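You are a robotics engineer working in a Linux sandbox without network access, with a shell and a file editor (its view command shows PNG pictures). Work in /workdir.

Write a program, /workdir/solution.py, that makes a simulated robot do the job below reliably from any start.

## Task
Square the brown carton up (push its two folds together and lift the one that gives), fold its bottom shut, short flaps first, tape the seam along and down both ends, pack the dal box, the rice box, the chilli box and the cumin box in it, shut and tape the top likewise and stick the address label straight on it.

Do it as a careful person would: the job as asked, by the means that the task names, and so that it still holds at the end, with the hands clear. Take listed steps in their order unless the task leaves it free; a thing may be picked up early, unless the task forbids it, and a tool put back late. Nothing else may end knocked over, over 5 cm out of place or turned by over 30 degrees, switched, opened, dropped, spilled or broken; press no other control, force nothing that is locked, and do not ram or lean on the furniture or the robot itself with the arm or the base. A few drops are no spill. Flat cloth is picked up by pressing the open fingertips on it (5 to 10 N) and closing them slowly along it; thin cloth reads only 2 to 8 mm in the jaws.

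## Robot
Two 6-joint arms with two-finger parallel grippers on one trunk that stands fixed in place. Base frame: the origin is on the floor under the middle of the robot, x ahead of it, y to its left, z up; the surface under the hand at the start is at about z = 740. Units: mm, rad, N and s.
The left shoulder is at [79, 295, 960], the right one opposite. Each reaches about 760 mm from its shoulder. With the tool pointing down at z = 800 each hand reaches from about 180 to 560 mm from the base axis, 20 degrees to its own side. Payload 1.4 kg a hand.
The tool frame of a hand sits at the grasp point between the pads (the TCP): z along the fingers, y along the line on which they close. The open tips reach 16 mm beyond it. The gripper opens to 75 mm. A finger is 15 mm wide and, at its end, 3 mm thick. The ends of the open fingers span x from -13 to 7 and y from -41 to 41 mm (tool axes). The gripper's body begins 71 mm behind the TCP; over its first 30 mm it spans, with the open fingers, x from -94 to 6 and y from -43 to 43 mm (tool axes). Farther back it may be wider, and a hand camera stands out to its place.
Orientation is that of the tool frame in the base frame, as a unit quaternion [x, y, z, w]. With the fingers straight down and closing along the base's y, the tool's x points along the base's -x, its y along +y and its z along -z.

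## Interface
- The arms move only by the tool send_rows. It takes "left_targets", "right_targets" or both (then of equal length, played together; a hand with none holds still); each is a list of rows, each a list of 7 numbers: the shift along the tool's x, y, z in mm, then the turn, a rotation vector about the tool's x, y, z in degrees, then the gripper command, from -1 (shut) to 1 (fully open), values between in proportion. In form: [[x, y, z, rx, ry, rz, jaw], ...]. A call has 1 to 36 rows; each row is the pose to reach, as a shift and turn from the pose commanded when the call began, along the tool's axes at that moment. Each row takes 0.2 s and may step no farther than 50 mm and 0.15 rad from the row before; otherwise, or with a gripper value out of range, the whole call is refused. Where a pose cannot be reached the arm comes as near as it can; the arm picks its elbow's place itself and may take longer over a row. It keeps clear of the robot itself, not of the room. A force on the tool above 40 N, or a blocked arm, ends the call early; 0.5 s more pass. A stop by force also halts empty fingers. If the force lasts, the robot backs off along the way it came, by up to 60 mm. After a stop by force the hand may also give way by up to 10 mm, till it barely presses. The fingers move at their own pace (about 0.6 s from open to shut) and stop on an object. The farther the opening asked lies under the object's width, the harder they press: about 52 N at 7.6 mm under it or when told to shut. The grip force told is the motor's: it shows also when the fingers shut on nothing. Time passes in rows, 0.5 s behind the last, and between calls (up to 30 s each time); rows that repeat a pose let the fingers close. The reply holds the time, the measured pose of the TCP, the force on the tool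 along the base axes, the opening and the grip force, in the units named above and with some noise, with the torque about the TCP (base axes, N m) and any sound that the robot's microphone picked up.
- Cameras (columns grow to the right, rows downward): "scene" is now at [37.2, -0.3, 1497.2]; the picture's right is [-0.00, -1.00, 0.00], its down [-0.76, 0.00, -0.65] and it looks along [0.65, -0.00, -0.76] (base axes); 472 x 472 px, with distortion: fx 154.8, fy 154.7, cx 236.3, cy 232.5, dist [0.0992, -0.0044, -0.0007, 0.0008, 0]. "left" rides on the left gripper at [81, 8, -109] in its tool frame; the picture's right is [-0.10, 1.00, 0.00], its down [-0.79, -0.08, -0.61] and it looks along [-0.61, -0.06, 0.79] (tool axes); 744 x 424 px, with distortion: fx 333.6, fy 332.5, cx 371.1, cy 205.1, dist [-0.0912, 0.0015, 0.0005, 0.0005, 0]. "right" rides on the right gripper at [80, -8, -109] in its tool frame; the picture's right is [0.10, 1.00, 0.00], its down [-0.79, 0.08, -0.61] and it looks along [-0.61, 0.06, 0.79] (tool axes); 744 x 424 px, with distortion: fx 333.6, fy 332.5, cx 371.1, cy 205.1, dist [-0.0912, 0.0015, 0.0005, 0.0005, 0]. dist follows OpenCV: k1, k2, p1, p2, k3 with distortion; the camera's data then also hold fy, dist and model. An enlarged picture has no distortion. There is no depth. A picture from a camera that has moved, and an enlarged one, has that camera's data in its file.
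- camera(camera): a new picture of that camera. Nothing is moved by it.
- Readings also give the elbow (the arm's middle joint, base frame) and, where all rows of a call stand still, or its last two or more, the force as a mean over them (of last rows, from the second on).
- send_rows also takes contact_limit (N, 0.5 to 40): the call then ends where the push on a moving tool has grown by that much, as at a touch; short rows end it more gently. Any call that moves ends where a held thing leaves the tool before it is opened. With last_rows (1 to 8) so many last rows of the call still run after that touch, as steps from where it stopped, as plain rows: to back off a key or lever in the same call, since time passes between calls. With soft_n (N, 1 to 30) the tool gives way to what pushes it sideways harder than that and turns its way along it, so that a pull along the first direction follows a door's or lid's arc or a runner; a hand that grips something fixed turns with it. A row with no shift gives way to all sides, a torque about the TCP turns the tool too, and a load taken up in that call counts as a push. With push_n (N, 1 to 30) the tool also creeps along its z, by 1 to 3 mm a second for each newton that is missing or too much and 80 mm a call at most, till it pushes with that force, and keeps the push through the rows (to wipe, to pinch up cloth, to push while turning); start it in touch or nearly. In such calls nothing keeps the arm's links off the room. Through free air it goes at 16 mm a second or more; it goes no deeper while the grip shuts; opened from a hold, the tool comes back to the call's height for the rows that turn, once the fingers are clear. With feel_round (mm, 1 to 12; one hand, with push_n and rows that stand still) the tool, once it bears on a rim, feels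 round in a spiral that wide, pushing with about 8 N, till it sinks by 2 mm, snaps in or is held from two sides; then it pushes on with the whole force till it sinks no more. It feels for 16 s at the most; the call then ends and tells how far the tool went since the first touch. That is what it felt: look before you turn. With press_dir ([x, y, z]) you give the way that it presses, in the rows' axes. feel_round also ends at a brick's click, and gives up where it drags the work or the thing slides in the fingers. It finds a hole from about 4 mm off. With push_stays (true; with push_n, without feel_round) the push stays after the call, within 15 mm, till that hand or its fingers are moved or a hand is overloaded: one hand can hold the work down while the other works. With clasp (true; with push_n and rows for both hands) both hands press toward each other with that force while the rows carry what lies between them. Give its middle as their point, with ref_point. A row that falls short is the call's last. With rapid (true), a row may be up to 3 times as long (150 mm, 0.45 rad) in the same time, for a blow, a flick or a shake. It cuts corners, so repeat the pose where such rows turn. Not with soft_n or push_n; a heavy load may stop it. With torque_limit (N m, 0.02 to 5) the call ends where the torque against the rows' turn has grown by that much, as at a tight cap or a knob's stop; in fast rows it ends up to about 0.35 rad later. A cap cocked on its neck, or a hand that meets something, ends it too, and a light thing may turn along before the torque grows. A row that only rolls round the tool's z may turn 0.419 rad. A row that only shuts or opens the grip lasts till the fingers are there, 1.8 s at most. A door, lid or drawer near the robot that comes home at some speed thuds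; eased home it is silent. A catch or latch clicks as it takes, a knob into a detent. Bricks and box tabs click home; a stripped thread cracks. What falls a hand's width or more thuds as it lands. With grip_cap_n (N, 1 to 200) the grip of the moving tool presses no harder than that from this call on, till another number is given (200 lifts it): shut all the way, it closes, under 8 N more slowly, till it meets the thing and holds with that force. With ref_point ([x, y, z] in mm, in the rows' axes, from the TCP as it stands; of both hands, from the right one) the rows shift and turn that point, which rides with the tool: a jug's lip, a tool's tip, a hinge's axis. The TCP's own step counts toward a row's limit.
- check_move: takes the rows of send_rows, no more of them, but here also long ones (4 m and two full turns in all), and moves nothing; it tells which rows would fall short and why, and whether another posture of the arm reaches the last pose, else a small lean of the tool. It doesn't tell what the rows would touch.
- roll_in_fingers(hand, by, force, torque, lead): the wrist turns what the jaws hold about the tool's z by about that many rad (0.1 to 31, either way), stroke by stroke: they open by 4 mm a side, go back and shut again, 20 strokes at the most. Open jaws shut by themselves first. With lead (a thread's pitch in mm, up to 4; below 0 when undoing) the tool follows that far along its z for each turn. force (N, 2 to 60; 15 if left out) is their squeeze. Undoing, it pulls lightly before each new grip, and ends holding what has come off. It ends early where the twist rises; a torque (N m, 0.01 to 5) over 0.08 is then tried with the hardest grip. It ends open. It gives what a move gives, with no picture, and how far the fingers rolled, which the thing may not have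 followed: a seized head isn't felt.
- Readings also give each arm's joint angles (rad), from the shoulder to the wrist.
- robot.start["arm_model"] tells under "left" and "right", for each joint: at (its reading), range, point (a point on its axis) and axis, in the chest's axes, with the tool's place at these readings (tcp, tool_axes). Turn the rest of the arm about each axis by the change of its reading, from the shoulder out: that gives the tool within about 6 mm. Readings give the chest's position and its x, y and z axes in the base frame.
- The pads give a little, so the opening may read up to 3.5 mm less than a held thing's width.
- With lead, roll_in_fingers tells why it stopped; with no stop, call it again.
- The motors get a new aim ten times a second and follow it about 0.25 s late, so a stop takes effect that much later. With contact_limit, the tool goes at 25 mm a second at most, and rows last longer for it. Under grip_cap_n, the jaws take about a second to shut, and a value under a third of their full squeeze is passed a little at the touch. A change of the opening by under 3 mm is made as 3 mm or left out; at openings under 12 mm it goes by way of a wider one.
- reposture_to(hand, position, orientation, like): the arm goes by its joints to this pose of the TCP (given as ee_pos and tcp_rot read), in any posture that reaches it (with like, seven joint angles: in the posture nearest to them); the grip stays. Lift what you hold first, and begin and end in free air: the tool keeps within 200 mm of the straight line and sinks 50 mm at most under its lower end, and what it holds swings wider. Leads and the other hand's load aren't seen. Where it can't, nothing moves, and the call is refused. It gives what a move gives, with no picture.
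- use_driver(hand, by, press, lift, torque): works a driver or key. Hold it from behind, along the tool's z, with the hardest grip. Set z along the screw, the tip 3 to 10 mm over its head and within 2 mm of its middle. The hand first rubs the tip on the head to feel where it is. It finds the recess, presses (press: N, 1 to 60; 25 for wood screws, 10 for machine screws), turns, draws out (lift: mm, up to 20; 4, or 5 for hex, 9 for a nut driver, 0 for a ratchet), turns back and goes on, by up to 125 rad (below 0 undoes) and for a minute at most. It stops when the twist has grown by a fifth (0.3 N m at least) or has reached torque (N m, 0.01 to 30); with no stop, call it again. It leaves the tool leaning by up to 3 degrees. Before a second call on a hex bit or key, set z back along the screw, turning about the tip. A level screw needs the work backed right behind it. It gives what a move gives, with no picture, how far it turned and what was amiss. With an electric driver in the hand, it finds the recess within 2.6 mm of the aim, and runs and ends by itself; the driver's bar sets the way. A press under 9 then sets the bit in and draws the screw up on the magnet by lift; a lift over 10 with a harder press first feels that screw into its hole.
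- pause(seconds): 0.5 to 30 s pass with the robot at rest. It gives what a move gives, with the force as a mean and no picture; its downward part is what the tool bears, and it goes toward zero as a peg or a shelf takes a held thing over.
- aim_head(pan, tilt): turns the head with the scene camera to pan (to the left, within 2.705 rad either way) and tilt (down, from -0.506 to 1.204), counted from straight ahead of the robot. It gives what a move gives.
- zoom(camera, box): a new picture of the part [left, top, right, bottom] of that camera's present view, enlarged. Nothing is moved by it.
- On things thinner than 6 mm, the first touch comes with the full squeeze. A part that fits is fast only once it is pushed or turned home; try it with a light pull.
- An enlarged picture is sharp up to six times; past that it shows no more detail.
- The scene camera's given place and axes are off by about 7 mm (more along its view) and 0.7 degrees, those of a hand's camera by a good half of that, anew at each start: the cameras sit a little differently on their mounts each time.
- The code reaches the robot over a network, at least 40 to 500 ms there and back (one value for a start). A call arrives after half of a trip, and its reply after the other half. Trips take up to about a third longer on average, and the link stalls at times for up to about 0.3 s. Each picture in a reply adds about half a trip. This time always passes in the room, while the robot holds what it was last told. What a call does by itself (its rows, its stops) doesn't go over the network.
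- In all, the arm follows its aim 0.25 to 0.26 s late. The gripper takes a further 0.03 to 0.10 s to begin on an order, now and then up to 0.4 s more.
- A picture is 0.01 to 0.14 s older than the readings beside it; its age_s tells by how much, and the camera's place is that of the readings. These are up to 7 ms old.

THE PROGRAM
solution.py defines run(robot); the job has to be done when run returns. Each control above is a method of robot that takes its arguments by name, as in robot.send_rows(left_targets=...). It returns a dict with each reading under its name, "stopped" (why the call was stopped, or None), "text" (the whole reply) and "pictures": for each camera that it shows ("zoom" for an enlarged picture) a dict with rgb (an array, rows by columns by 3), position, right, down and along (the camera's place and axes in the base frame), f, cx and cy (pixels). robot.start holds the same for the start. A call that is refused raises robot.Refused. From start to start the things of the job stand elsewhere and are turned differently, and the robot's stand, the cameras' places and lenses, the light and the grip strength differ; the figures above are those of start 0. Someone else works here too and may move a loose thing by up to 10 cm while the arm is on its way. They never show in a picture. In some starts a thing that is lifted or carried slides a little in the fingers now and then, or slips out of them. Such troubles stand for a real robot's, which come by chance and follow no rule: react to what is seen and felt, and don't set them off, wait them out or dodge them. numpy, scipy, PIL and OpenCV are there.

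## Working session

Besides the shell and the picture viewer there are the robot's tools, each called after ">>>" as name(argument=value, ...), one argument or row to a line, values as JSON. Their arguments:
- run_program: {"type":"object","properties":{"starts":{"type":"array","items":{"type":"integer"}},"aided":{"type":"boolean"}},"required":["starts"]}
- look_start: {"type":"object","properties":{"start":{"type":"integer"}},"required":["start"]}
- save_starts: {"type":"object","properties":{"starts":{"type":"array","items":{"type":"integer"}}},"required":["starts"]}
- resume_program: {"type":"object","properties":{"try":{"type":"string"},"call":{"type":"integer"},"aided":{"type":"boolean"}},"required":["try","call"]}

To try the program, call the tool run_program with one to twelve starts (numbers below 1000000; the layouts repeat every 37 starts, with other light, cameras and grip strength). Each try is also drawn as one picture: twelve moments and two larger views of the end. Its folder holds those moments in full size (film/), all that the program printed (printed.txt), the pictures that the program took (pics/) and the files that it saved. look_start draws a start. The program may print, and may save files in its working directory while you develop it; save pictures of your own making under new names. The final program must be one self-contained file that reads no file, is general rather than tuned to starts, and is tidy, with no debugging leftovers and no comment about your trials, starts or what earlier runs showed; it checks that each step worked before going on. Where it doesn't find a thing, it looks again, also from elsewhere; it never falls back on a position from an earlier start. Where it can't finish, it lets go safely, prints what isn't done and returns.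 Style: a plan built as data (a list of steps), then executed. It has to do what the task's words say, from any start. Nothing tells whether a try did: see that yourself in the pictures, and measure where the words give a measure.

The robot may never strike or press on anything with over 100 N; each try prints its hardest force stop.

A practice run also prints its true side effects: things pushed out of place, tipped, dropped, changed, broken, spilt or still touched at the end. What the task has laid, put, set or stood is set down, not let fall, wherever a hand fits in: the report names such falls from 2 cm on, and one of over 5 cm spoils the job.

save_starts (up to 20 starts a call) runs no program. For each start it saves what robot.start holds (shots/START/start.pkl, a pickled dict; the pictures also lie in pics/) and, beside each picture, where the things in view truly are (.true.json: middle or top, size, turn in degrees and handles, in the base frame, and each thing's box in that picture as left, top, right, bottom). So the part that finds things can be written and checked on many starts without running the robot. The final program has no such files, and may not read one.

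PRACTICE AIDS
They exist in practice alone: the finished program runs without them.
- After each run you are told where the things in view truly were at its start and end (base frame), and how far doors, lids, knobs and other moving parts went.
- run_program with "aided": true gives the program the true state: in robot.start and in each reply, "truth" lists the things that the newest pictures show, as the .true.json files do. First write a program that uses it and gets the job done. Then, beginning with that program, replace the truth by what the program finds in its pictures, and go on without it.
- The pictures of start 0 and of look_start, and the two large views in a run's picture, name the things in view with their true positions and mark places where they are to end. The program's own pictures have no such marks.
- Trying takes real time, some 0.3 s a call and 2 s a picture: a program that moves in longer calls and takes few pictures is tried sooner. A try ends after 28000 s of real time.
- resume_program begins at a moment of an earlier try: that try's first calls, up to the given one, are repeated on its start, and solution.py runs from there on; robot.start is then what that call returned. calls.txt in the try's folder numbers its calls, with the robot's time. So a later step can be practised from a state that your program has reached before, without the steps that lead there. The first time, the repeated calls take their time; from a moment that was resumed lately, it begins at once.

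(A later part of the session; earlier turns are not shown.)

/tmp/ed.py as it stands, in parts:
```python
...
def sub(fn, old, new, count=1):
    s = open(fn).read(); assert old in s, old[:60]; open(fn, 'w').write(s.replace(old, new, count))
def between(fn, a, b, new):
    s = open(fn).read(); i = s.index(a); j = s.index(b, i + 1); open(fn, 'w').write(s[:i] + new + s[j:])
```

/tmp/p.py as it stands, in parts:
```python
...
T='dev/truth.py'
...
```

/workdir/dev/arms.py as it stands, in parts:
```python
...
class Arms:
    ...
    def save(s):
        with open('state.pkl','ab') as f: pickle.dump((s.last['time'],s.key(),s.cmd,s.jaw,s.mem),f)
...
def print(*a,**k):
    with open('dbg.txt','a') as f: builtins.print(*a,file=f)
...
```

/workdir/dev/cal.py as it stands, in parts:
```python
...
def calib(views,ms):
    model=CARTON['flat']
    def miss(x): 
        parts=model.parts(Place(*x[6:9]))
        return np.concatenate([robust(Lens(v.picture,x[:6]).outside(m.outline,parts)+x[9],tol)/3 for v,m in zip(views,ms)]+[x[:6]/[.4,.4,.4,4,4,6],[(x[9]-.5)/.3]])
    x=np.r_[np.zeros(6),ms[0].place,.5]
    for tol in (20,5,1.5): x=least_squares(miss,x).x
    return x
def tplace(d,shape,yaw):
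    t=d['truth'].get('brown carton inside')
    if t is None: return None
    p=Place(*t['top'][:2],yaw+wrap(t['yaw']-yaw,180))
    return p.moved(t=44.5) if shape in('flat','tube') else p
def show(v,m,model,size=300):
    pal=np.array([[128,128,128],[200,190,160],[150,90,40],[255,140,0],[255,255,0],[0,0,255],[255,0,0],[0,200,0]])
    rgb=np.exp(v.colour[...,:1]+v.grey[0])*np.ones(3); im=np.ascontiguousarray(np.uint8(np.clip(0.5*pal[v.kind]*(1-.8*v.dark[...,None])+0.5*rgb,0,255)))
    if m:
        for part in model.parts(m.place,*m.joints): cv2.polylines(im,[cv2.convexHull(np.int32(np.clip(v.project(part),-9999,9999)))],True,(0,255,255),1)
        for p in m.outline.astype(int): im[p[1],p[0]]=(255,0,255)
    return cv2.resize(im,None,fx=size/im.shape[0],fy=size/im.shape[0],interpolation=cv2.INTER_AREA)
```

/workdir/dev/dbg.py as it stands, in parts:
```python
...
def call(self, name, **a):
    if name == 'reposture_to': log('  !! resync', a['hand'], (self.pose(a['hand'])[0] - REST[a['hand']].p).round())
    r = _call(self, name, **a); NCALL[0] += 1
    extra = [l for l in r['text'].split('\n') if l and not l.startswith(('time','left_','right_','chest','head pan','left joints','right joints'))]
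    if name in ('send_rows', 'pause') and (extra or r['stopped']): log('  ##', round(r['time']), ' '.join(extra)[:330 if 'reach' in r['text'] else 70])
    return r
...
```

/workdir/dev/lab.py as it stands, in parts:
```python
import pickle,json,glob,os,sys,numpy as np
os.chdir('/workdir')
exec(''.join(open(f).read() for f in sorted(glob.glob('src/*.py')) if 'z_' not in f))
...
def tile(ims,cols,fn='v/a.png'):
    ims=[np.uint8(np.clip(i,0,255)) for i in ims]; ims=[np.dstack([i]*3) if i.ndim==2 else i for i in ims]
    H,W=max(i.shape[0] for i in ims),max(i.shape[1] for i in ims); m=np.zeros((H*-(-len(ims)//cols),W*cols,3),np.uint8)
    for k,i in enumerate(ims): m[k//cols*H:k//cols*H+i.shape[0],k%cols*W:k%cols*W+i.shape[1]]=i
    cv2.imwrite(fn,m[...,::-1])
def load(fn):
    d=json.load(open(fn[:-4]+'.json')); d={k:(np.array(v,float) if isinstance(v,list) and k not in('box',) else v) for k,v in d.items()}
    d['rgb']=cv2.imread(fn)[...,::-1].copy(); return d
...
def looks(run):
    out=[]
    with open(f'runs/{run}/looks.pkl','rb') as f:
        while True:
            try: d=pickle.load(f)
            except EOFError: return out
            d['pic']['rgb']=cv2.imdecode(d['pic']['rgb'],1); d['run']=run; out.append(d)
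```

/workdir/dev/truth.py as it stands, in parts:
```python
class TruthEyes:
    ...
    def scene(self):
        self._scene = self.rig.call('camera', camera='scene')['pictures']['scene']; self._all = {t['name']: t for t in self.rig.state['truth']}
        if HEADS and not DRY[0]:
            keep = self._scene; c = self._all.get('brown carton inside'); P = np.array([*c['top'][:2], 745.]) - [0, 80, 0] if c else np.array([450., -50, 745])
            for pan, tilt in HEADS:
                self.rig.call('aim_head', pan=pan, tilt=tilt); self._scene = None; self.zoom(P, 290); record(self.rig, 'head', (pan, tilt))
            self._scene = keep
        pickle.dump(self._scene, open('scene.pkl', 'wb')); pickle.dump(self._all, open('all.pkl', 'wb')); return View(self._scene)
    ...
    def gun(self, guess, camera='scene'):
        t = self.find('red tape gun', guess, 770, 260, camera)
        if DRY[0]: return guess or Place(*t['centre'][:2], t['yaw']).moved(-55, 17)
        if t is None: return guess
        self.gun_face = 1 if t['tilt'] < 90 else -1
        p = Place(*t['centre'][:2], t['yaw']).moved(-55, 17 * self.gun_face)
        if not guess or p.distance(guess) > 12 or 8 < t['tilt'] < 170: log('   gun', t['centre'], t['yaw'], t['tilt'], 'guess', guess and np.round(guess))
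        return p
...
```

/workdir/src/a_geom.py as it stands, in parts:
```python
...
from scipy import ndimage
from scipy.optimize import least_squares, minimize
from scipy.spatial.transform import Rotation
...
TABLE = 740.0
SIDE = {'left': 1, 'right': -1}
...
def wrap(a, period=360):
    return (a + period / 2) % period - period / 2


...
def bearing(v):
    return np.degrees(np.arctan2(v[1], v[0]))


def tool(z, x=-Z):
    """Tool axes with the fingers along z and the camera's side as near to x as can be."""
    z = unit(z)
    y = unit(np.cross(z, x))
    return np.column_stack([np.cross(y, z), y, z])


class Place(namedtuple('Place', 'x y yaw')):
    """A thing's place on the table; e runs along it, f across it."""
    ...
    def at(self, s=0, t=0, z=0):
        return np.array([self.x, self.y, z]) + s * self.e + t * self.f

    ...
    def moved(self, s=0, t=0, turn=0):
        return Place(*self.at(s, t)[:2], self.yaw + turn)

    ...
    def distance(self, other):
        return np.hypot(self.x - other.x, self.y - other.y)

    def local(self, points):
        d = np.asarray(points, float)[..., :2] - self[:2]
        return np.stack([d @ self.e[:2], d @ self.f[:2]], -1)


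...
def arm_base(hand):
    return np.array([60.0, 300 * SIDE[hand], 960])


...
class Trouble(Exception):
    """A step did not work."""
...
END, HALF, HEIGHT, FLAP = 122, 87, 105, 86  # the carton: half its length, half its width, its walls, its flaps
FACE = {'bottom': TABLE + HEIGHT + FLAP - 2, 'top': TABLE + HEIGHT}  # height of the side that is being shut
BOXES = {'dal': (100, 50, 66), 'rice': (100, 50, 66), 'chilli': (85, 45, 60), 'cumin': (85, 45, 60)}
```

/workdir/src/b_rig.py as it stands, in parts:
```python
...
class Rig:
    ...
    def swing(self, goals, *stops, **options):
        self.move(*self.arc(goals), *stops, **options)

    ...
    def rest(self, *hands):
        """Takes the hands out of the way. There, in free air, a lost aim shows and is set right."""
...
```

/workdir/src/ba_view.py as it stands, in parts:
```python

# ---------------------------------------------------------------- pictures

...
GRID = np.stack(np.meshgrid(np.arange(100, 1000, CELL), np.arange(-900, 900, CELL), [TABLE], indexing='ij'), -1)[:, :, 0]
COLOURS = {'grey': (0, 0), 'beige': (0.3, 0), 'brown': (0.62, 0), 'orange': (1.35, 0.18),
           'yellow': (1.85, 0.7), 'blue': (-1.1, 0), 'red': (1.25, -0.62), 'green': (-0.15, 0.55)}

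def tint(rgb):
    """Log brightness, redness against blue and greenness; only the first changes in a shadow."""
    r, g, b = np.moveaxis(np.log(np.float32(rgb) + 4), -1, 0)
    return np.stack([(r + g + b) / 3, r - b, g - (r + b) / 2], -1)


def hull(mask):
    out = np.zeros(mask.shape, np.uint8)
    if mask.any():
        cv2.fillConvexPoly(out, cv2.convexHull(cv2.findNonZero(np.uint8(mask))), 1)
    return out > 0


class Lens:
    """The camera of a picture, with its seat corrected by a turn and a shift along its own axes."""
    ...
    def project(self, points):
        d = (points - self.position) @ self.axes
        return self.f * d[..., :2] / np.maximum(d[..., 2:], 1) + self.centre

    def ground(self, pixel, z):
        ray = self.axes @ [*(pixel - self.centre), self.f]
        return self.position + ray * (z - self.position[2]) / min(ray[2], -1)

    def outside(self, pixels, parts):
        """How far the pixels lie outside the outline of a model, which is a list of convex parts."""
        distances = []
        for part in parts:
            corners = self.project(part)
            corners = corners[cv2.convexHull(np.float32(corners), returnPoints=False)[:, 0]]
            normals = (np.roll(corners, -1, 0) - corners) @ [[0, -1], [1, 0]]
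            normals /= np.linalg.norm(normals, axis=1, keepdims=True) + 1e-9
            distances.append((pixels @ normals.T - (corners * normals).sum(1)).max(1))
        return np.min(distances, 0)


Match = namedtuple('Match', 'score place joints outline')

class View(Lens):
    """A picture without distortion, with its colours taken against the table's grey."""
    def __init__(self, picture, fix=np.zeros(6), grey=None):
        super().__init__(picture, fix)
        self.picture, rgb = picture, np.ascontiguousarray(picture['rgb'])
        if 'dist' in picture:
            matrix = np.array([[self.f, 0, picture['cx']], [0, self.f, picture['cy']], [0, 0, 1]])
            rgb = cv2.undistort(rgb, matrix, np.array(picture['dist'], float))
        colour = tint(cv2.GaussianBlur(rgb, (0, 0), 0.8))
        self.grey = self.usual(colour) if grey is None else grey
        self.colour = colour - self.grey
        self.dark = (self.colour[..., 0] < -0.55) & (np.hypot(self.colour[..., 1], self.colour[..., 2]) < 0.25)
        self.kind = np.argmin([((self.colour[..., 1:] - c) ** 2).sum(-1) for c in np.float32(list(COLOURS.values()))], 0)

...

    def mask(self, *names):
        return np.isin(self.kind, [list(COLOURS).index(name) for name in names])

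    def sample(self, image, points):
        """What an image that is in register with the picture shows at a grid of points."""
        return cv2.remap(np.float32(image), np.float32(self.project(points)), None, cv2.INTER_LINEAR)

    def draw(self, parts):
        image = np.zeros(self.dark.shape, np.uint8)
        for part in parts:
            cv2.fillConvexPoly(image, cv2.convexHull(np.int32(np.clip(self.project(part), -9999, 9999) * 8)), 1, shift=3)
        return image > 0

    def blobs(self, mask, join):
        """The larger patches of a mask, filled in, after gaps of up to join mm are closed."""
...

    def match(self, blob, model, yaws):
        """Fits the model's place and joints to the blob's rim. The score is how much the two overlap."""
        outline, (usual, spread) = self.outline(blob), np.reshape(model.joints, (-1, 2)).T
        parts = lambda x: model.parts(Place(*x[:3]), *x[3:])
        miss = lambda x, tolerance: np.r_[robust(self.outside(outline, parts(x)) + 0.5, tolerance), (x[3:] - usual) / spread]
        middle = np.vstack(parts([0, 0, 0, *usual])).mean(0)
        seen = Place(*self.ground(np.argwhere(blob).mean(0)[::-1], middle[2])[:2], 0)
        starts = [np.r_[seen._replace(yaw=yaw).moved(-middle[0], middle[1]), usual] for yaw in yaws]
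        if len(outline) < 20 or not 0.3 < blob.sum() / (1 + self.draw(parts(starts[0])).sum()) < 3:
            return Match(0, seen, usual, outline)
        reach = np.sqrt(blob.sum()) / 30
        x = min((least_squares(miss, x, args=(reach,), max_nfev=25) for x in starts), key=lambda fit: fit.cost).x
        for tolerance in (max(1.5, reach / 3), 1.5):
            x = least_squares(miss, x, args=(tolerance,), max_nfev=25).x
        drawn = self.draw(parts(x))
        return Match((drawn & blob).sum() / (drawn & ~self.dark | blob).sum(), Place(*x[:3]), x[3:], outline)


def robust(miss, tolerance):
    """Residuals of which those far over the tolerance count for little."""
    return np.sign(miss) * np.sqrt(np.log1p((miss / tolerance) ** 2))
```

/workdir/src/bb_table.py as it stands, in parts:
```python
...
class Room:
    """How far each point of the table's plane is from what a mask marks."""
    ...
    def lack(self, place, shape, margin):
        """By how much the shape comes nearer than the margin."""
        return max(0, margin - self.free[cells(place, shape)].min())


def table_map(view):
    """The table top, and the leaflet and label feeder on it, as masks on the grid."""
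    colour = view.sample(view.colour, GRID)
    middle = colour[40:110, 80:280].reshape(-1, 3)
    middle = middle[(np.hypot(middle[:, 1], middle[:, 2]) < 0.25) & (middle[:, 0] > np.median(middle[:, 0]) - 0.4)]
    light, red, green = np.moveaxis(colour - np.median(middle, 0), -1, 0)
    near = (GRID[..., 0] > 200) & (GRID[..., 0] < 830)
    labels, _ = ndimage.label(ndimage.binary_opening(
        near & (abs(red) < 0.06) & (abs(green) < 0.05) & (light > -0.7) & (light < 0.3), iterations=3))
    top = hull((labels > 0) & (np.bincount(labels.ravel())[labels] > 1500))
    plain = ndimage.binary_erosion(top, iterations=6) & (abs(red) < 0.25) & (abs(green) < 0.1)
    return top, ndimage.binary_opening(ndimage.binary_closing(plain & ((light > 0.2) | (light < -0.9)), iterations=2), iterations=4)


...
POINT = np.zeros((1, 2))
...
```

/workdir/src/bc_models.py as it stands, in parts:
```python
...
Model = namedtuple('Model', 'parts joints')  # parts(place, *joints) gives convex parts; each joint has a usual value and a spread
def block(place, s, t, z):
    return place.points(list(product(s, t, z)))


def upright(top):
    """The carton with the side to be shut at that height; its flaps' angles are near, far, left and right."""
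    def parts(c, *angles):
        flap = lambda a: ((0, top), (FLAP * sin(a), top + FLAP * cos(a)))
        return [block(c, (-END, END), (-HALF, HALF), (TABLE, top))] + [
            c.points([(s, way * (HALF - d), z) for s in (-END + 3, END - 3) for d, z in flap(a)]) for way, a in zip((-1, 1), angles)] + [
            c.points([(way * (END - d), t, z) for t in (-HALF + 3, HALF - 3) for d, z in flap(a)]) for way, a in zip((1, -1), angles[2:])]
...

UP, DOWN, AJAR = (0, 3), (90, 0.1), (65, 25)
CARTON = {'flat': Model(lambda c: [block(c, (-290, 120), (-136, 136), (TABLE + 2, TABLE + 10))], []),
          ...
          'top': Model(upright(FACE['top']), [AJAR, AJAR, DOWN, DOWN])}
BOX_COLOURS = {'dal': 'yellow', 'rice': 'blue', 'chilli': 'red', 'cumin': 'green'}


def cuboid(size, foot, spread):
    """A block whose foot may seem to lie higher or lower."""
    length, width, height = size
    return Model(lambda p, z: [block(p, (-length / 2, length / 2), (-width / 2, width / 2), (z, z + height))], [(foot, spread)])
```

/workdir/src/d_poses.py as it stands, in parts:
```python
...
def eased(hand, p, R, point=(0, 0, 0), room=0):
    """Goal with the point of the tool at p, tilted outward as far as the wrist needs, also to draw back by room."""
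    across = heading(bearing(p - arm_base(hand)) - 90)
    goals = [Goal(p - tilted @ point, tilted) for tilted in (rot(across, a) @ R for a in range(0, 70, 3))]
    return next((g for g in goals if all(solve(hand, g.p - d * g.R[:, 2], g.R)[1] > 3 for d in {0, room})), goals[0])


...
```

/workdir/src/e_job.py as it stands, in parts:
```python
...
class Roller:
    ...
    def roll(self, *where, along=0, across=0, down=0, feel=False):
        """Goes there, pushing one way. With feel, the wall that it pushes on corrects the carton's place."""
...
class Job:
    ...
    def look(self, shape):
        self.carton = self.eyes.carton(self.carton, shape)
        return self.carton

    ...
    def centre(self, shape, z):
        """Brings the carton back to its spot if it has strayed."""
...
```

```bash
cd /workdir && python3 - <<'E'
import os; os.chdir('/workdir')
exec(open('dev/ed.py').read())
f='src/ba_view.py'
between(f,"COLOURS = {","\n\n\ndef tint","""COLOURS = {'brown': (3, 11, 0.38), 'orange': (6, 8, 0.85), 'yellow': (26, 13, 0.55),  # hue, its latitude, least saturation
           'red': (-28, 17, 0.5), 'blue': (186, 28, 0.33), 'green': (102, 32, 0.2)}""")
between(f,"        self.dark = ","\n\n    @static","""        self.light, self.saturation = self.colour[..., 0], np.hypot(self.colour[..., 1], self.colour[..., 2])
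        self.dark = (self.light < -0.55) & (self.saturation < 0.25)""")
between(f,"    def mask(self","\n\n    def sample","""    def mask(self, name):
        hue, latitude, least = COLOURS[name]
        return (self.saturation > least) & (abs(wrap(bearing(self.colour.T[1:]).T - hue)) < latitude)""")
between(f,"    def match(self","\n\n\ndef robust","""    def match(self, blob, models, yaws):
        \"\"\"Fits the best of the models to the blob's rim. The score is how much the two overlap.\"\"\"
        outline, centroid = self.outline(blob), np.argwhere(blob).mean(0)[::-1]

        def miss(x, model, tolerance):
            usual, spread = np.reshape(model.joints, (-1, 2)).T
            return np.r_[robust(self.outside(outline, model.parts(Place(*x[:3]), *x[3:])) + 0.5, tolerance), (x[3:] - usual) / spread]

        def fit(model):
            usual = [value for value, _ in model.joints]
            middle = model.parts(Place(0, 0, 0), *usual)[0].mean(0)
            starts = [Place(*self.ground(centroid, middle[2])[:2], yaw).moved(-middle[0], middle[1]) for yaw in yaws]
            if len(outline) > 20 and 0.3 < blob.sum() / (1 + self.draw(model.parts(starts[0], *usual)).sum()) < 3:
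                reach = np.sqrt(blob.sum()) / 25
                best = min((least_squares(miss, [*p, *usual], args=(model, reach), max_nfev=25) for p in starts), key=lambda r: r.cost)
                for tolerance in (max(1.5, reach / 3), 1.5):
                    best = least_squares(miss, best.x, args=(model, tolerance), max_nfev=25)
                yield best.cost, best.x, model

        fits = [result for model in models for result in fit(model)]
        if not fits:
            return NO_MATCH
        _, x, model = min(fits, key=lambda result: result[0])
        drawn = self.draw(model.parts(Place(*x[:3]), *x[3:]))
        return Match((drawn & blob).sum() / (drawn & ~self.dark | blob).sum(), Place(*x[:3]), x[3:], model, outline)""")
sub(f,"Match = namedtuple('Match', 'score place joints outline')","Match = namedtuple('Match', 'score place joints model outline')\nNO_MATCH = Match(0, None, None, None, None)")
f='src/bc_models.py'
between(f,"UP, DOWN, AJAR","\nBOX_COLOURS","""UP, AJAR, DOWN = (0, 2), (55, 8), (89, 0.3)
CARTON = {'flat': [Model(lambda c: [block(c, (-290, 120), (-136, 136), (TABLE + 2, TABLE + 10))], [])],
          'tube': [Model(tube, [(0, 10)])],
          'stand': [Model(upright(FACE['bottom']), [UP] * 4)],
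          'bottom ajar': [Model(upright(FACE['bottom']), [UP, UP, short, short]) for short in (DOWN, UP)],
          'open': [Model(upright(FACE['top']), [UP] * 4)],
          **{side: [Model(upright(FACE[side]), [near, far, DOWN, DOWN]) for near, far in ((DOWN, DOWN), (AJAR, AJAR), (UP, AJAR), (AJAR, UP))]
             for side in FACE}}""")
E
cat dev/ed.py | head -5 | cut -c1-200
python3 - <<'E'
import os; os.chdir('/workdir')
exec(open('dev/ed.py').read())
between('dev/cal.py',"def show(","    return cv2.resize","""def show(v,m,mask,size=300):
    rgb=np.exp(v.colour[...,:1]+v.grey[0])*np.ones(3); im=np.ascontiguousarray(np.uint8(np.clip(rgb*(1-.5*v.dark[...,None])*np.where(mask[...,None],[1.2,.8,.5],1),0,255)))
    if m.score:
        for part in m.model.parts(m.place,*m.joints): cv2.polylines(im,[cv2.convexHull(np.int32(np.clip(v.project(part),-9999,9999)))],True,(0,255,255),1)
        for p in m.outline.astype(int): im[p[1],p[0]]=(255,0,255)
""")
sub('dev/cal.py',"model=CARTON['flat']","model=CARTON['flat'][0]")
E
tail -8 dev/cal.py | cut -c1-80
cat > /tmp/l.py <<'E'
exec(open('dev/cal.py').read())
L=looks('075_start2'); H=[L[k] for k in (6,0,1,5,4)]
V=[View(d['pic']) for d in H]; t0=time.time()
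ms=[v.match(v.blobs(v.mask('brown'),10)[0],CARTON['flat'],(74,)) for v in V]
x=calib(V,ms); print(x,tplace(H[0],'flat',90),time.time()-t0)
np.save('/tmp/fix.npy',x[:6]); grey=V[0].grey; print(grey)
for k,d in enumerate(L):
    if d['name'].startswith('brown'):
        sh=d['info'][2]; v=View(d['pic'],x[:6],grey); t0=time.time(); g=d['info'][1]
        m=v.match(v.blobs(v.mask('brown'),10)[0],CARTON[sh],(g[2],g[2]+40,g[2]-40)); tp=tplace(d,sh,m.place.yaw)
        print(k,sh,round(m.score,2),tp and (tp.local(m.place.at()).round(1),float(round(m.place.yaw-tp.yaw,1))),m.joints.round(),'%.1fs'%(time.time()-t0))
E
python3 /tmp/l.py
```

```text
import re
def sub(fn, old, new, count=1):
    s = open(fn).read(); assert old in s, old[:60]; open(fn, 'w').write(s.replace(old, new, count))
def between(fn, a, b, new):
    s = open(fn).read(); i = s.index(a); j = s.index(b, i + 1); open(fn, 'w').write(s[:i] + new + s[j:])
    p=Place(*t['top'][:2],yaw+wrap(t['yaw']-yaw,180))
    return p.moved(t=44.5) if shape in('flat','tube') else p
def show(v,m,mask,size=300):
    rgb=np.exp(v.colour[...,:1]+v.grey[0])*np.ones(3); im=np.ascontiguousarray(n
    if m.score:
        for part in m.model.parts(m.place,*m.joints): cv2.polylines(im,[cv2.conv
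        for p in m.outline.astype(int): im[p[1],p[0]]=(255,0,255)
    return cv2.resize(im,None,fx=size/im.shape[0],fy=size/im.shape[0],interpolat
[  0.65  -0.27  -0.14   2.7    2.89  -0.91 474.32  72.57  74.42   1.03] Place(x=np.float64(472.7761454692552), y=np.float64(74.73413766614354), yaw=74.0) 0.40040087699890137
[ 4.9   0.04 -0.03]
15 flat 0.98 (array([-1.1,  3. ]), 0.0) [] 0.1s
16 flat 0.98 (array([-1.4,  2.9]), 0.0) [] 0.1s
17 tube 0.92 (array([-0.2,  4.1]), -0.5) [-24.] 0.1s
19 tube 0.92 (array([-1.3,  4. ]), -0.6) [-23.] 0.1s
20 tube 0.95 (array([0.4, 4.5]), -0.1) [-24.] 0.1s
21 stand 0.92 (array([-0.8,  1.4]), -0.7) [-2.  3.  6. -5.] 0.5s
22 bottom ajar 0.92 (array([-2.8,  3. ]), -1.1) [-2. -1.  0.  2.] 0.7s
23 bottom 0.97 (array([-1.5,  3.2]), -0.2) [59. 52. 89. 89.] 1.2s
26 bottom 0.96 (array([-1.8,  3.1]), -0.2) [67. 55. 89. 89.] 1.1s
28 bottom 0.98 (array([-2.2,  1.3]), -0.3) [89. 89. 89. 89.] 1.4s
29 bottom 0.98 (array([-2.3,  1.4]), -0.3) [89. 89. 89. 89.] 1.3s
30 bottom 0.83 (array([-7.1,  0.8]), -0.1) [40.  5. 89. 89.] 1.7s
31 bottom 0.89 (array([-2.4, -2.1]), -0.1) [ 3. 82. 89. 89.] 1.6s
32 bottom 0.98 (array([4. , 1.8]), -0.5) [69. 51. 89. 89.] 1.1s
35 bottom 0.96 (array([4.5, 1.9]), -0.4) [64. 55. 89. 89.] 1.0s
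37 bottom 0.98 (array([3.9, 1.3]), -0.4) [65. 52. 89. 89.] 1.2s
38 open 0.98 (array([-0.2,  2.8]), -0.1) [-1.  1. -1.  3.] 0.3s
42 open 0.98 None [-1.  1. -1.  3.] 0.3s
43 open 0.98 None [-0.  1. -1.  3.] 0.4s
44 open 0.98 None [-1.  1. -1.  3.] 0.4s
48 open 0.98 None [-0.  1. -1.  3.] 0.4s
```

```bash
cd /workdir && cat > /tmp/l.py <<'E'
exec(open('dev/cal.py').read())
L=looks('075_start2'); fix=np.load('/tmp/fix.npy'); grey=View(L[6]['pic']).grey; ims=[]
for k in (17,22,30,31):
    d=L[k]; sh=d['info'][2]; v=View(d['pic'],fix,grey); g=d['info'][1]; b=v.blobs(v.mask('brown'),10)[0]
    m=v.match(b,CARTON[sh],(g[2],g[2]+40,g[2]-40)); ims.append(show(v,m,b,380))
    print(k,{n[13:]:t['now'] for n,t in d['truth'].items() if 'now' in t and (k==17 and 'wall' in n or k==22 and 'bottom' in n)})
tile(ims,4)
E
python3 /tmp/l.py
```

```text
17 {}
22 {}
30 {}
31 {}
```

View /workdir/v/a.png

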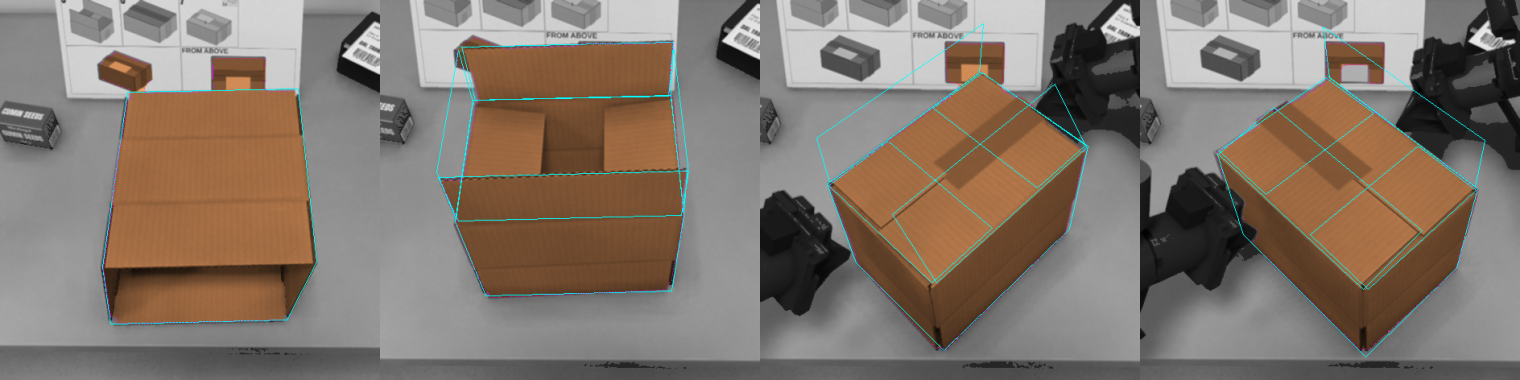

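```bash
cd /workdir && python3 - <<'E'
import os; os.chdir('/workdir')
exec(open('dev/ed.py').read())
f='src/ba_view.py'
between(f,"    def match(self","\n\n\ndef robust","""    def match(self, blob, model, yaws):
        \"\"\"Fits the model's place and joints to the blob's rim. The score is how much the two overlap.\"\"\"
        outline, (usual, spread) = self.outline(blob), np.reshape(model.joints, (-1, 2)).T
        parts = lambda x: model.parts(Place(*x[:3]), *x[3:])
        miss = lambda x, tolerance: np.r_[robust(self.outside(outline, parts(x)) + 0.5, tolerance), (x[3:] - usual) / spread]
        middle = parts([0, 0, 0, *usual])[0].mean(0)
        seen = self.ground(np.argwhere(blob).mean(0)[::-1], middle[2])
        starts = [[*Place(*seen[:2], yaw).moved(-middle[0], middle[1]), *usual] for yaw in yaws]
        if len(outline) < 20 or not 0.3 < blob.sum() / (1 + self.draw(parts(starts[0])).sum()) < 3:
            return NO_MATCH
        reach = np.sqrt(blob.sum()) / 25
        x = min((least_squares(miss, x, args=(reach,), max_nfev=25) for x in starts), key=lambda fit: fit.cost).x
        for tolerance in (max(1.5, reach / 3), 1.5):
            x = least_squares(miss, x, args=(tolerance,), max_nfev=25).x
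        drawn = self.draw(parts(x))
        return Match((drawn & blob).sum() / (drawn & ~self.dark | blob).sum(), Place(*x[:3]), x[3:], model, outline)""")
E
cat >> dev/cal.py <<'E'
def best(v,blobs,models,yaws): return max([v.match(b,m,yaws) for b in blobs for m in models]+[NO_MATCH],key=lambda m:m.score)
E
cat > /tmp/l.py <<'E'
exec(open('dev/cal.py').read())
L=looks('075_start2'); fix=np.load('/tmp/fix.npy'); grey=View(L[6]['pic']).grey; ims=[]
for k,d in enumerate(L):
    cam=d['info'][0]
    if d['name']=='head': continue
    v=View(d['pic'],fix,grey) if cam=='scene' else View(d['pic']); t=d['truth'].get(d['name']); t0=time.time()
    if d['name'].startswith('brown') and k in (22,23,26,30,31,32):
        g=d['info'][1]; ms=[v.match(v.blobs(v.mask('brown'),10)[0],m,(g[2],)) for m in CARTON[d['info'][2]]]; print(k,[round(float(m.score),3) for m in ms])
    if d['name'].endswith('box'):
        n=d['name'][:-4]; mk=v.mask(BOX_COLOURS[n]); m=best(v,[hull(b) for b in v.blobs(mk,14)],[cuboid(BOXES[n],740,1 if cam=='scene' else 5)],(0,45,90,135))
        tp=Place(*t['centre'][:2],t['yaw']); print(k,n,cam,round(m.score,2),tp.local(m.place.at()).round(1),round(wrap(m.place.yaw-tp.yaw,180),1),m.joints.round(1),'%.1fs'%(time.time()-t0))
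        if k in (8,10,13,46,47): ims.append(show(v,m,mk,250))
    if d['name'].startswith('red') and t:
        tp=Place(*t['centre'][:2],t['yaw']).moved(-94,17); mk=v.mask('red')
        mod=Model(lambda p,z,l,w,h:[block(p,(-l/2,l/2),(-w/2,w/2),(z-h/2,z+h/2))],[(769,1 if cam=='scene' else 5),(118,5),(22,5),(34,5)])
        m=best(v,v.blobs(mk,4),[mod],(0,45,90,135)); print(k,'gun',cam,round(m.score,2),tp.local(m.place.at()).round(1),round(wrap(m.place.yaw-tp.yaw,180),1),m.joints.round(1),'%.1fs'%(time.time()-t0))
        if len(ims)<9 and cam!='scene': ims.append(show(v,m,mk,250))
tile(ims[:8],4)
E
python3 /tmp/l.py
```

```text
7 chilli scene 0.98 [3.6 0.7] -0.3 [740.2] 0.1s
8 chilli left 0.93 [ 6.9 -3. ] 0.9 [732.] 0.1s
9 dal scene 0.81 [-9.  10.4] 4.4 [739.5] 0.1s
10 dal left 0.85 [-15.1   3.6] 0.2 [719.1] 0.1s
11 gun scene 0.94 [6.8 2. ] 0.1 [769.1 128.4  19.   30.6] 0.2s
12 gun scene 0.94 [6.8 2. ] 0.1 [769.1 128.4  19.   30.6] 0.2s
13 gun right 0.97 [9.5 2. ] -1.2 [768.8 118.   20.9  33.9] 0.2s
14 gun scene 0.93 [5.1 1.5] 0.3 [769.1 129.9  18.2  31.1] 0.2s
18 gun scene 0.93 [5.  1.5] 0.3 [769.1 129.7  18.5  30.9] 0.3s
22 [0.972, 0.919]
23 [0.97, 0.973, 0.957, 0.778]
25 gun right 0.95 [3.6 5.6] -1.1 [770.1 120.4  19.   32.7] 0.1s
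26 [0.961, 0.958, 0.944, 0.759]
27 gun scene 0.93 [5. 2.] 0.4 [769.1 129.6  18.2  31.2] 0.2s
30 [0.93, 0.885, 0.888, 0.831]
31 [0.938, 0.889, 0.888, 0.878]
32 [0.978, 0.976, 0.963, 0.783]
33 gun scene 0.92 [5.1 2.1] 0.4 [769.1 129.7  18.1  31.2] 0.2s
34 gun right 0.96 [3.8 6.3] -0.9 [769.9 120.1  19.2  32.8] 0.1s
36 gun scene 0.93 [4.7 0.1] -0.5 [769.1 129.8  18.3  31. ] 0.3s
39 dal scene 0.92 [-6.7  7. ] -0.1 [736.8] 0.1s
40 dal scene 0.92 [-6.8  7.1] -0.2 [736.6] 0.1s
41 dal left 0.98 [-3.7 -3.6] 0.6 [741.8] 0.1s
45 rice scene 0.94 [-4.3  6.1] -0.5 [737.4] 0.1s
46 rice scene 0.94 [-4.3  6.1] -0.5 [737.4] 0.1s
47 rice left 0.99 [-3.  -0.6] 0.7 [739.5] 0.1s
```

View /workdir/v/a.png

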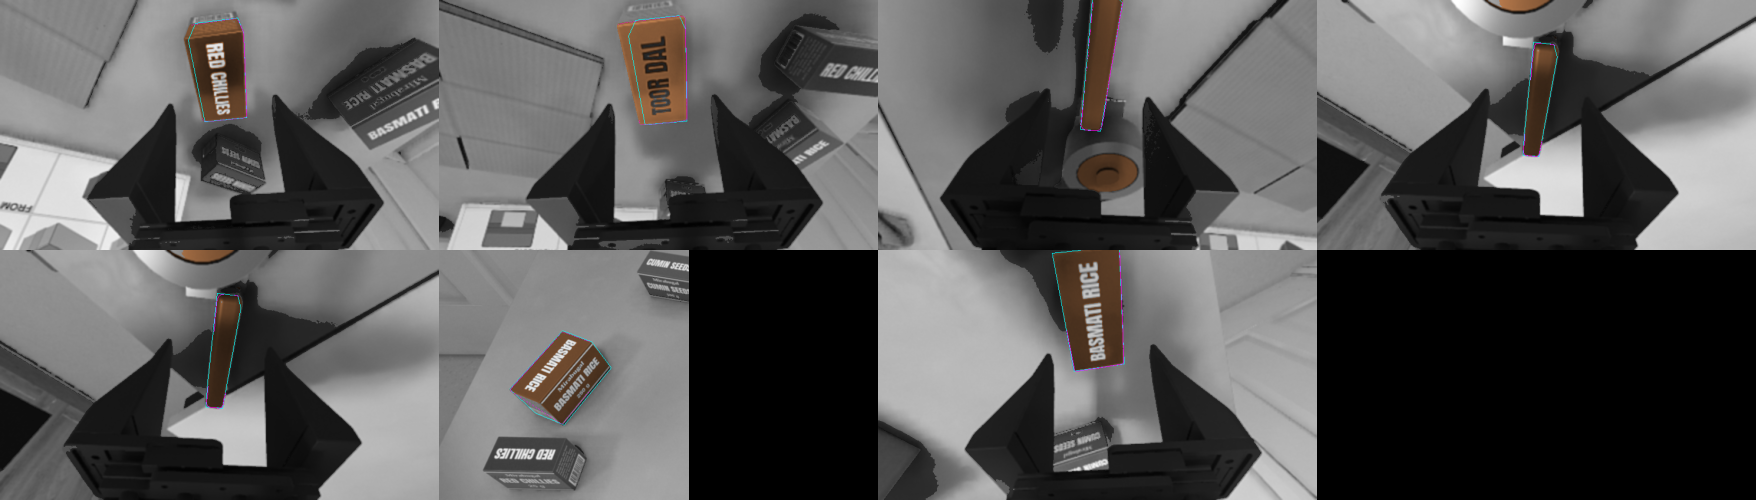

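```bash
cd /workdir && cat > /tmp/l.py <<'E'
exec(open('dev/cal.py').read())
L=looks('075_start2'); fix=np.load('/tmp/fix.npy'); grey=View(L[6]['pic']).grey; ims=[]
for k in (9,39,45,10):
    d=L[k]; cam=d['info'][0]; v=View(d['pic'],fix,grey) if cam=='scene' else View(d['pic']); t=d['truth'].get(d['name']); n=d['name'][:-4]
    tp=Place(*t['centre'][:2],t['yaw']); P=v.project(cuboid(BOXES[n],740,1).parts(tp,740)[0]); c=P.mean(0); w=np.ptp(P,axis=0).max()*.62
    M=np.array([[1,0,w-c[0]],[0,1,w-c[1]]])*170/w
    rgb=d['pic']['rgb'] if cam=='scene' else cv2.undistort(d['pic']['rgb'],np.array([[v.f,0,v.centre[0]],[0,v.f,v.centre[1]],[0,0,1]]),d['pic']['dist'])
    im=cv2.warpAffine(rgb,M,(340,340)); mk=cv2.warpAffine(np.uint8(v.mask(BOX_COLOURS[n])),M,(340,340),flags=0)
    cv2.drawContours(im,cv2.findContours(mk,0,1)[0],-1,(255,0,255),1)
    for p in P@M[:,:2].T+M[:,2]: cv2.circle(im,tuple(np.int32(p)),2,(0,255,255),-1)
    ims.append(im); print(t['centre'],t['yaw'])
tile(ims,4)
E
python3 /tmp/l.py
```

```text
[361.0, 283.0, 773.0] -167.0
[373.0, 583.0, 773.0] 180.0
[462.0, 479.0, 773.0] 159.0
[361.0, 283.0, 773.0] -167.0
```

View /workdir/v/a.png

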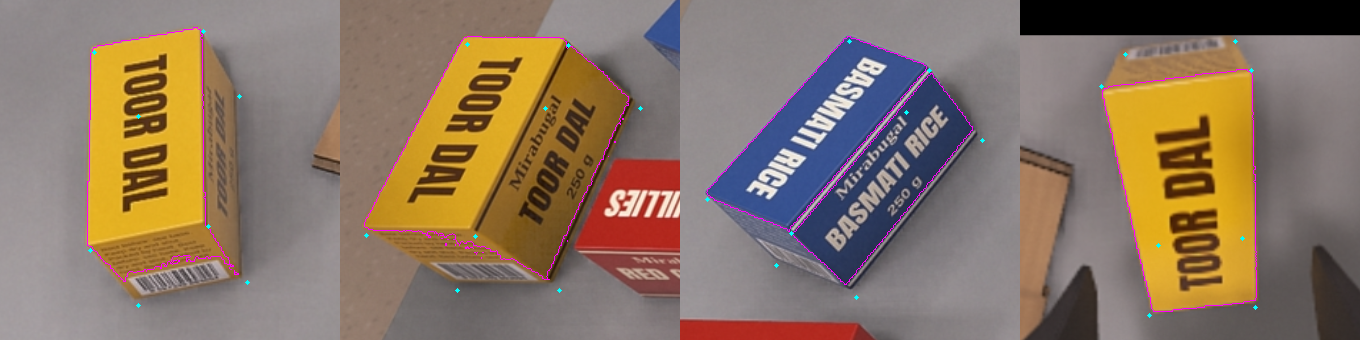

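```bash
cd /workdir && python3 - <<'E'
import os; os.chdir('/workdir')
exec(open('dev/ed.py').read())
f='src/ba_view.py'
sub(f,'''        """How far the pixels lie outside the outline of a model, which is a list of convex parts."""''','''        """How far the pixels lie outside the nearest outline of a model, which is a list of convex parts."""''')
sub(f,"        return np.min(distances, 0)","        return np.choose(np.argmin(np.abs(distances), 0), distances)")
sub(f,"self.dark = (self.light < -0.55) & (self.saturation < 0.25)","self.dark = (self.light < -0.75) & (self.saturation < 0.25)")
sub(f,'''    def mask(self, name):
''','''    def mask(self, name):
        if name == 'white':
            return (self.light > 0.2) & (self.saturation < 0.25)
''')
sub(f,"Match = namedtuple('Match', 'score place joints model outline')\nNO_MATCH = Match(0, None, None, None, None)",
"""Match = namedtuple('Match', 'score place joints model outline')
NO_MATCH = Match(0, None, None, None, None)


def best(matches):
    return max([NO_MATCH, *matches], key=lambda match: match.score)""")
f='src/bc_models.py'
s=open(f).read(); s=s[:s.index("def cuboid")]+'''def cuboid(size, top, spread):
    """A block, and its top face, which keeps its colour best. It may seem to lie higher or lower."""
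    s, t = np.outer(size[:2], [-0.5, 0.5])
    return Model(lambda place, z: [block(place, s, t, (z - size[2], z)), block(place, s, t, (z,))], [(top, spread)])


HANDLE_TOP, LABEL_TOP = 784.5, 815
'''
open(f,'w').write(s)
sub('dev/cal.py',"def best(v,blobs,models,yaws): return max([v.match(b,m,yaws) for b in blobs for m in models]+[NO_MATCH],key=lambda m:m.score)\n","")
E
cat > src/c_eyes.py <<'E'


# ---------------------------------------------------------------- finding the things

ANY_YAW = (0, 45, 90, 135)


def carton_in(view, shape, yaw):
    blobs = view.blobs(view.mask('brown'), 10)[:2]
    found = best(view.match(blob, model, (yaw, yaw + 40, yaw - 40)) for blob in blobs for model in CARTON[shape])
    return turned_to(found, yaw) if shape != 'flat' else found


def box_in(view, name, spread):
    model = cuboid(BOXES[name], TABLE + BOXES[name][2], spread)
    return [view.match(hull(blob), model, ANY_YAW) for blob in view.blobs(view.mask(BOX_COLOURS[name]), 14)]


def handles_in(view, spread, top=HANDLE_TOP, length=130):
    return [view.match(blob, cuboid((length, 19, 31), top, spread), ANY_YAW) for blob in view.blobs(view.mask('red'), 4)]


def labels_in(view, top):
    return [view.match(hull(blob), cuboid((114, 76, 1), top, 1), ANY_YAW) for blob in view.blobs(view.mask('white'), 7)]


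def turned_to(match, yaw):
    """The match, turned by half a turn if that brings it nearer to the yaw."""
    return match._replace(place=match.place._replace(yaw=yaw + wrap(match.place.yaw - yaw, 180))) if match.score else match


def share(view, colour, place, s, t, z):
    """For each s along the place, how much of the stretch t across it has that colour."""
    points = place.points(np.stack(np.meshgrid(np.arange(*s, 2), np.arange(*t, 2), [z], indexing='ij'), -1)[:, :, 0])
    return view.sample(view.mask(colour), points).mean(1)


class Eyes:
    def __init__(self, rig):
        self.rig = rig
        self.fix, self.grey, self.wide, self.edges, self.fixed = np.zeros(6), None, None, None, None
        self.gun_face, self.gun_rise = 1, 0

    def view(self, hand):
        return View(self.rig.call('camera', camera=hand)['pictures'][hand])

    def turn_head(self, pan=0, tilt=0.95):
        self.rig.call('aim_head', pan=pan, tilt=tilt)
        self.wide = self.rig.call('camera', camera='scene')['pictures']['scene']

    def zoom(self, point, half):
        """An enlarged view of the scene camera, that many mm to each side of the point."""
        lens = Lens(self.wide, self.fix)
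        ray = (lens.project(point) - lens.centre) / lens.f
        size = np.array(self.wide['rgb'].shape[1::-1])
        middle = np.clip(lens.centre + lens.f * ray * (1 + self.wide['dist'][0] * (ray @ ray)), 10, size - 10)
        reach = half * lens.f * (1 + 0.8 * (ray @ ray)) / np.linalg.norm(point - lens.position)
        box = [int(edge) for edge in (*np.maximum(middle - reach, 0), *np.minimum(middle + reach, size))]
        return View(self.rig.call('zoom', camera='scene', box=box)['pictures']['zoom'], self.fix, self.grey)

    def searches(self, z, hand):
        """Sets of views of the whole table: straight ahead, with the head turned, and from a hand above it."""
        over_table = lambda: [self.zoom(np.array([500, y, z]), 340) for y in (-430, 0, 430)]
        yield over_table()
        for pan in (0.7, -0.7):
            self.turn_head(pan)
            views = over_table()
            self.turn_head()
            yield views
        views = []
        for x, y in ((330, 520), (420, 300), (420, 80)) if hand else ():
            self.rig.swing({hand: eased(hand, np.array([x, y * SIDE[hand], 1090]), tool(-Z, -X))}, hold=2)
            views.append(self.view(hand))
        if hand:
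            self.rig.rest(hand)
        yield views

    def find(self, what, finder, guess, z, half, least, hand=None):
        """Looks where the thing was, and then everywhere. A thing found elsewhere gets a closer look."""
        on_table = lambda view: best(m for m in finder(view) if m.score > least and not self.edges.lack(m.place, POINT, -25))
        closer = lambda found: on_table(self.zoom(found.place.at(z=z), half))
        found = on_table(self.zoom(guess.at(z=z), half)) if guess else NO_MATCH
        if found.score and found.place.distance(guess) < 60:
            return found
        if not found.score:
            found = next(filter(lambda m: m.score, (best(map(on_table, views)) for views in self.searches(z, hand))), None)
        if found is None:
            raise Trouble('cannot find the ' + what)
        return next(m for m in (closer(found), found) if m.score)

    def map_table(self):
        view = View(self.wide, self.fix)
        top, fixed, grey = table_map(view)
        self.edges, self.fixed, self.grey = Room(~top), Room(fixed), view.grey + grey

    def calibrate(self):
        """Finds how the scene camera sits on the head: the flat carton has to lie in one place however the head is turned."""
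        self.turn_head()
        self.map_table()
        for attempt in range(3):
            c, sights = self.carton(None, 'flat'), []
            for pan, tilt in ((1.1, 1.2), (0, 0.55), (-1.1, 1.2), (0, 0.95)):
                self.turn_head(pan, tilt)
                view = self.zoom(c.at(-85, 0, TABLE), 290)
                sights.append((view.picture, carton_in(view, 'flat', c.yaw)))
            sights = [(picture, m) for picture, m in sights if m.score > 0.7 and m.place.distance(c) < 45]
            if len(sights) == 4:
                break

        def miss(x, tolerance):
            parts = CARTON['flat'][0].parts(Place(*x[6:9]))
            rims = [robust(Lens(picture, x[:6]).outside(m.outline, parts) + x[9], tolerance) / 3 for picture, m in sights]
            return np.concatenate([*rims, x[:6] / [0.4, 0.4, 0.4, 4, 4, 6], x[9:] / 2])

        x = np.r_[self.fix, c, 0]
        for tolerance in (20, 5, 1.5):
            x = least_squares(miss, x, args=(tolerance,)).x
        self.fix = x[:6]
        self.map_table()

    def carton_match(self, guess, shape):
        yaw, flat = guess.yaw if guess else 85, shape == 'flat'
        return self.find('carton', lambda view: [carton_in(view, shape, yaw)], guess and guess.moved(-50 * flat),
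                         TABLE if flat else 860, 310 if flat else 260, 0.7)

    def carton(self, guess, shape):
        return self.carton_match(guess, shape).place

    def squared(self, c):
        view = self.zoom(c.at(-50, 0, 830), 320)
        erect, flat = carton_in(view, 'tube', c.yaw), carton_in(view, 'flat', c.yaw)
        return erect.score > max(flat.score, 0.75)

    def box(self, name, guess):
        return self.find(name + ' box', lambda view: box_in(view, name, 1), guess, 775, 170, 0.68, 'left').place

    def box_below(self, name, guess):
        """The box as the left hand sees it from just above, or None."""
        found = best(m for m in box_in(self.view('left'), name, 4) if m.score > 0.55 and m.place.distance(guess) < 130)
        return turned_to(found, guess.yaw).place

    def packed(self, name, c):
        length, width, height = BOXES[name]
        seen = share(self.view('left'), BOX_COLOURS[name], c, (-END, END), (-HALF, HALF), TABLE + height + 8).mean()
        return seen * 4 * END * HALF > length * width / 4

    def gun(self, guess):
        """The place at which the handle is gripped, headed toward the roll. The hub shows unless the gun lies turned over."""
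        def guns_in(view):
            for m in handles_in(view, 1):
                for place in (m.place.moved(turn=turn) for turn in (0, 180) if m.score):
                    if share(view, 'orange', place, (75, 195), (-80, 80), 780).mean() > 0.07:
                        hub = share(view, 'red', place, (118, 148), (-42, -12), 797).mean() > 0.6
                        yield m._replace(place=place.moved(33 if hub else 43), joints=1 if hub else -1)

        found = self.find('tape gun', guns_in, guess, 775, 280, 0.6, 'right')
        self.gun_face, self.gun_rise = found.joints, 0
        return found.place

    def gun_below(self, guess, spread):
        """The gun as the right hand sees it from just above, or None. Its handle may rest on something."""
        length = 130 if self.gun_face > 0 else 110
        found = best(m for m in handles_in(self.view('right'), spread, HANDLE_TOP + self.gun_rise, length)
                     if m.score > 0.6 and m.place.distance(guess) < 160)
        if found.score:
            rise = found.joints[0] - HANDLE_TOP
            self.gun_rise = rise * (rise > 18)
            return turned_to(found, guess.yaw).place.moved(98 - length / 2)

    def label(self, guess):
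        found = self.find('label', lambda view: labels_in(view, LABEL_TOP), guess, LABEL_TOP, 150, 0.8, 'right')
        return turned_to(found, bearing(found.place.at() - arm_base('right'))).place

    def tape(self, c, side):
        """The positions along the seam that no tape covers."""
        cover = share(self.zoom(c.at(z=FACE[side]), 170), 'orange', c, (-116, 117), (-5, 6), FACE[side])
        return np.arange(-116, 117, 2)[cover < 0.7]

    def stuck_label(self, c):
        view = self.zoom(c.at(z=FACE['top']), 190)
        return turned_to(best(m for m in labels_in(view, FACE['top'] + 2) if m.score > 0.7 and m.place.distance(c) < 80), c.yaw).place
E
python3 - <<'E'
import os; os.chdir('/workdir')
exec(open('dev/ed.py').read())
f='src/bb_table.py'
sub(f,'"""The table top, and the leaflet and label feeder on it, as masks on the grid."""','"""The table top, and the leaflet and label feeder on it, as masks on the grid; and the table\'s colour."""')
sub(f,"    light, red, green = np.moveaxis(colour - np.median(middle, 0), -1, 0)","    grey = np.median(middle, 0)\n    light, red, green = np.moveaxis(colour - grey, -1, 0)")
sub(f,"    return top, ndimage.binary_opening(ndimage.binary_closing(plain & ((light > 0.2) | (light < -0.9)), iterations=2), iterations=4)","    fixed = ndimage.binary_closing(plain & ((light > 0.2) | (light < -0.9)), iterations=2)\n    return top, ndimage.binary_opening(fixed, iterations=4), grey")
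sub(f,"middle = middle[(np.hypot(middle[:, 1], middle[:, 2]) < 0.25)","middle = middle[(np.hypot(middle[:, 1], middle[:, 2]) < 0.2)")
sub('src/a_geom.py',"from scipy.optimize import least_squares, minimize","from scipy.optimize import least_squares")
E
cat > /tmp/l.py <<'E'
exec(open('dev/cal.py').read())
L=looks('075_start2'); fix=np.load('/tmp/fix.npy'); grey=View(L[6]['pic']).grey; ims=[]; o=[]
for k,d in enumerate(L):
    cam=d['info'][0]
    if d['name']=='head': continue
    v=View(d['pic'],fix,grey) if cam=='scene' else View(d['pic']); t=d['truth'].get(d['name']); t0=time.time()
    if d['name'].startswith('brown'):
        g=d['info'][1]; m=carton_in(v,d['info'][2],g[2]); tp=tplace(d,d['info'][2],m.place.yaw)
        if tp: o.append('%d %.2f %s %.1f %s'%(k,m.score,tp.local(m.place.at()).round(),m.place.yaw-tp.yaw,m.joints[:3].round()))
    if d['name'].endswith('box'):
        n=d['name'][:-4]; m=best(box_in(v,n,1 if cam=='scene' else 4))
        tp=Place(*t['centre'][:2],t['yaw']); o.append('%d %s %s %.2f %s %.1f %s'%(k,n,cam,m.score,tp.local(m.place.at()).round(),wrap(m.place.yaw-tp.yaw,180),m.joints.round()))
    if d['name'].startswith('red') and t and cam!='scene':
        tp=Place(*t['centre'][:2],t['yaw']).moved(-88,17); m=best(handles_in(v,5)); o.append('%d gun %s %.2f %s %.1f %s'%(k,cam,m.score,tp.local(m.place.at()).round(),wrap(m.place.yaw-tp.yaw,180),m.joints.round()))
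print(' | '.join(o).replace('. ',' ').replace('.]',']').replace('  ',' '))
for fn in ['runs/074_start17/pics/511_zoom.png','runs/074_start17/pics/509_zoom.png']:
    v=View(load(fn)); m=best(labels_in(v,815)); print(m[:3]); ims.append(show(v,m,v.mask('white')))
for fn in ['runs/066_start7/pics/266_zoom.png','runs/066_start7/pics/281_right.png']:
    v=View(load(fn))
    for l in (130,110,95): m=best(handles_in(v,1 if 'zoom' in fn else 5,length=l)); print(l,round(m.score,2),np.round(m.place),m.joints)
    ims.append(show(v,m,v.mask('orange')))
tile(ims,4)
E
python3 /tmp/l.py
```

```text
7 chilli scene 0.98 [4 1] -0.3 [800] | 8 chilli left 0.93 [ 7 -3] 0.9 [792] | 9 dal scene 0.71 [-4 -4] 4.6 [805] | 10 dal left 0.86 [-0 2] 0.4 [804] | 13 gun right 0.97 [-15  2] -1.2 [800] | 15 0.98 [-1 3] 0.0 [] | 16 0.98 [-1 3] 0.0 [] | 17 0.92 [-0 4] -0.5 [-24] | 19 0.92 [-1 4] -0.6 [-23] | 20 0.95 [0 4] -0.1 [-24] | 21 0.92 [-2 1] -1.0 [-3 3 5] | 22 0.97 [-3 3] -0.8 [-4 -1 89] | 23 0.97 [-2 4] 0.0 [54 54 89] | 25 gun right 0.86 [2 5] -0.7 [786] | 26 0.94 [-1 4] 0.1 [89 89 89] | 28 0.98 [-2 2] -0.6 [89 89 89] | 29 0.98 [-2 2] -0.6 [89 89 89] | 30 0.92 [-5 2] -0.7 [89 89 89] | 31 0.93 [-4 -3] -0.9 [89 89 89] | 32 0.98 [4 2] -1.0 [89 89 89] | 34 gun right 0.86 [2 6] -0.4 [786] | 35 0.94 [4 2] -0.8 [89 89 89] | 37 0.98 [4 2] -0.9 [89 89 89] | 38 0.98 [0 3] -0.2 [-2 1 -1] | 39 dal scene 0.92 [-7 7] -0.2 [803] | 40 dal scene 0.92 [-7 7] -0.2 [803] | 41 dal left 0.99 [-4 -4] 0.6 [808] | 45 rice scene 0.93 [-4 6] -0.5 [803] | 46 rice scene 0.93 [-4 6] -0.5 [803] | 47 rice left 0.98 [-3 -1] 0.7 [805]
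(np.float64(0.9798632691112492), Place(x=np.float64(650.5223458216266), y=np.float64(-243.65031188795095), yaw=np.float64(181.3609740138924)), array([814.06]))
(np.float64(0.9598249801113763), Place(x=np.float64(648.0233113368286), y=np.float64(-243.85458659831602), yaw=np.float64(180.9862975422791)), array([815.]))
130 0.6 [ 568. -455.   -5.] [783.94]
110 0.69 [ 558. -455.   -5.] [783.94]
95 0.77 [ 551. -454.   -5.] [783.95]
130 0.74 [ 418. -408.   63.] [786.5]
110 0.75 [ 411. -421.   63.] [766.29]
95 0.8 [ 404. -437.   63.] [788.95]
```

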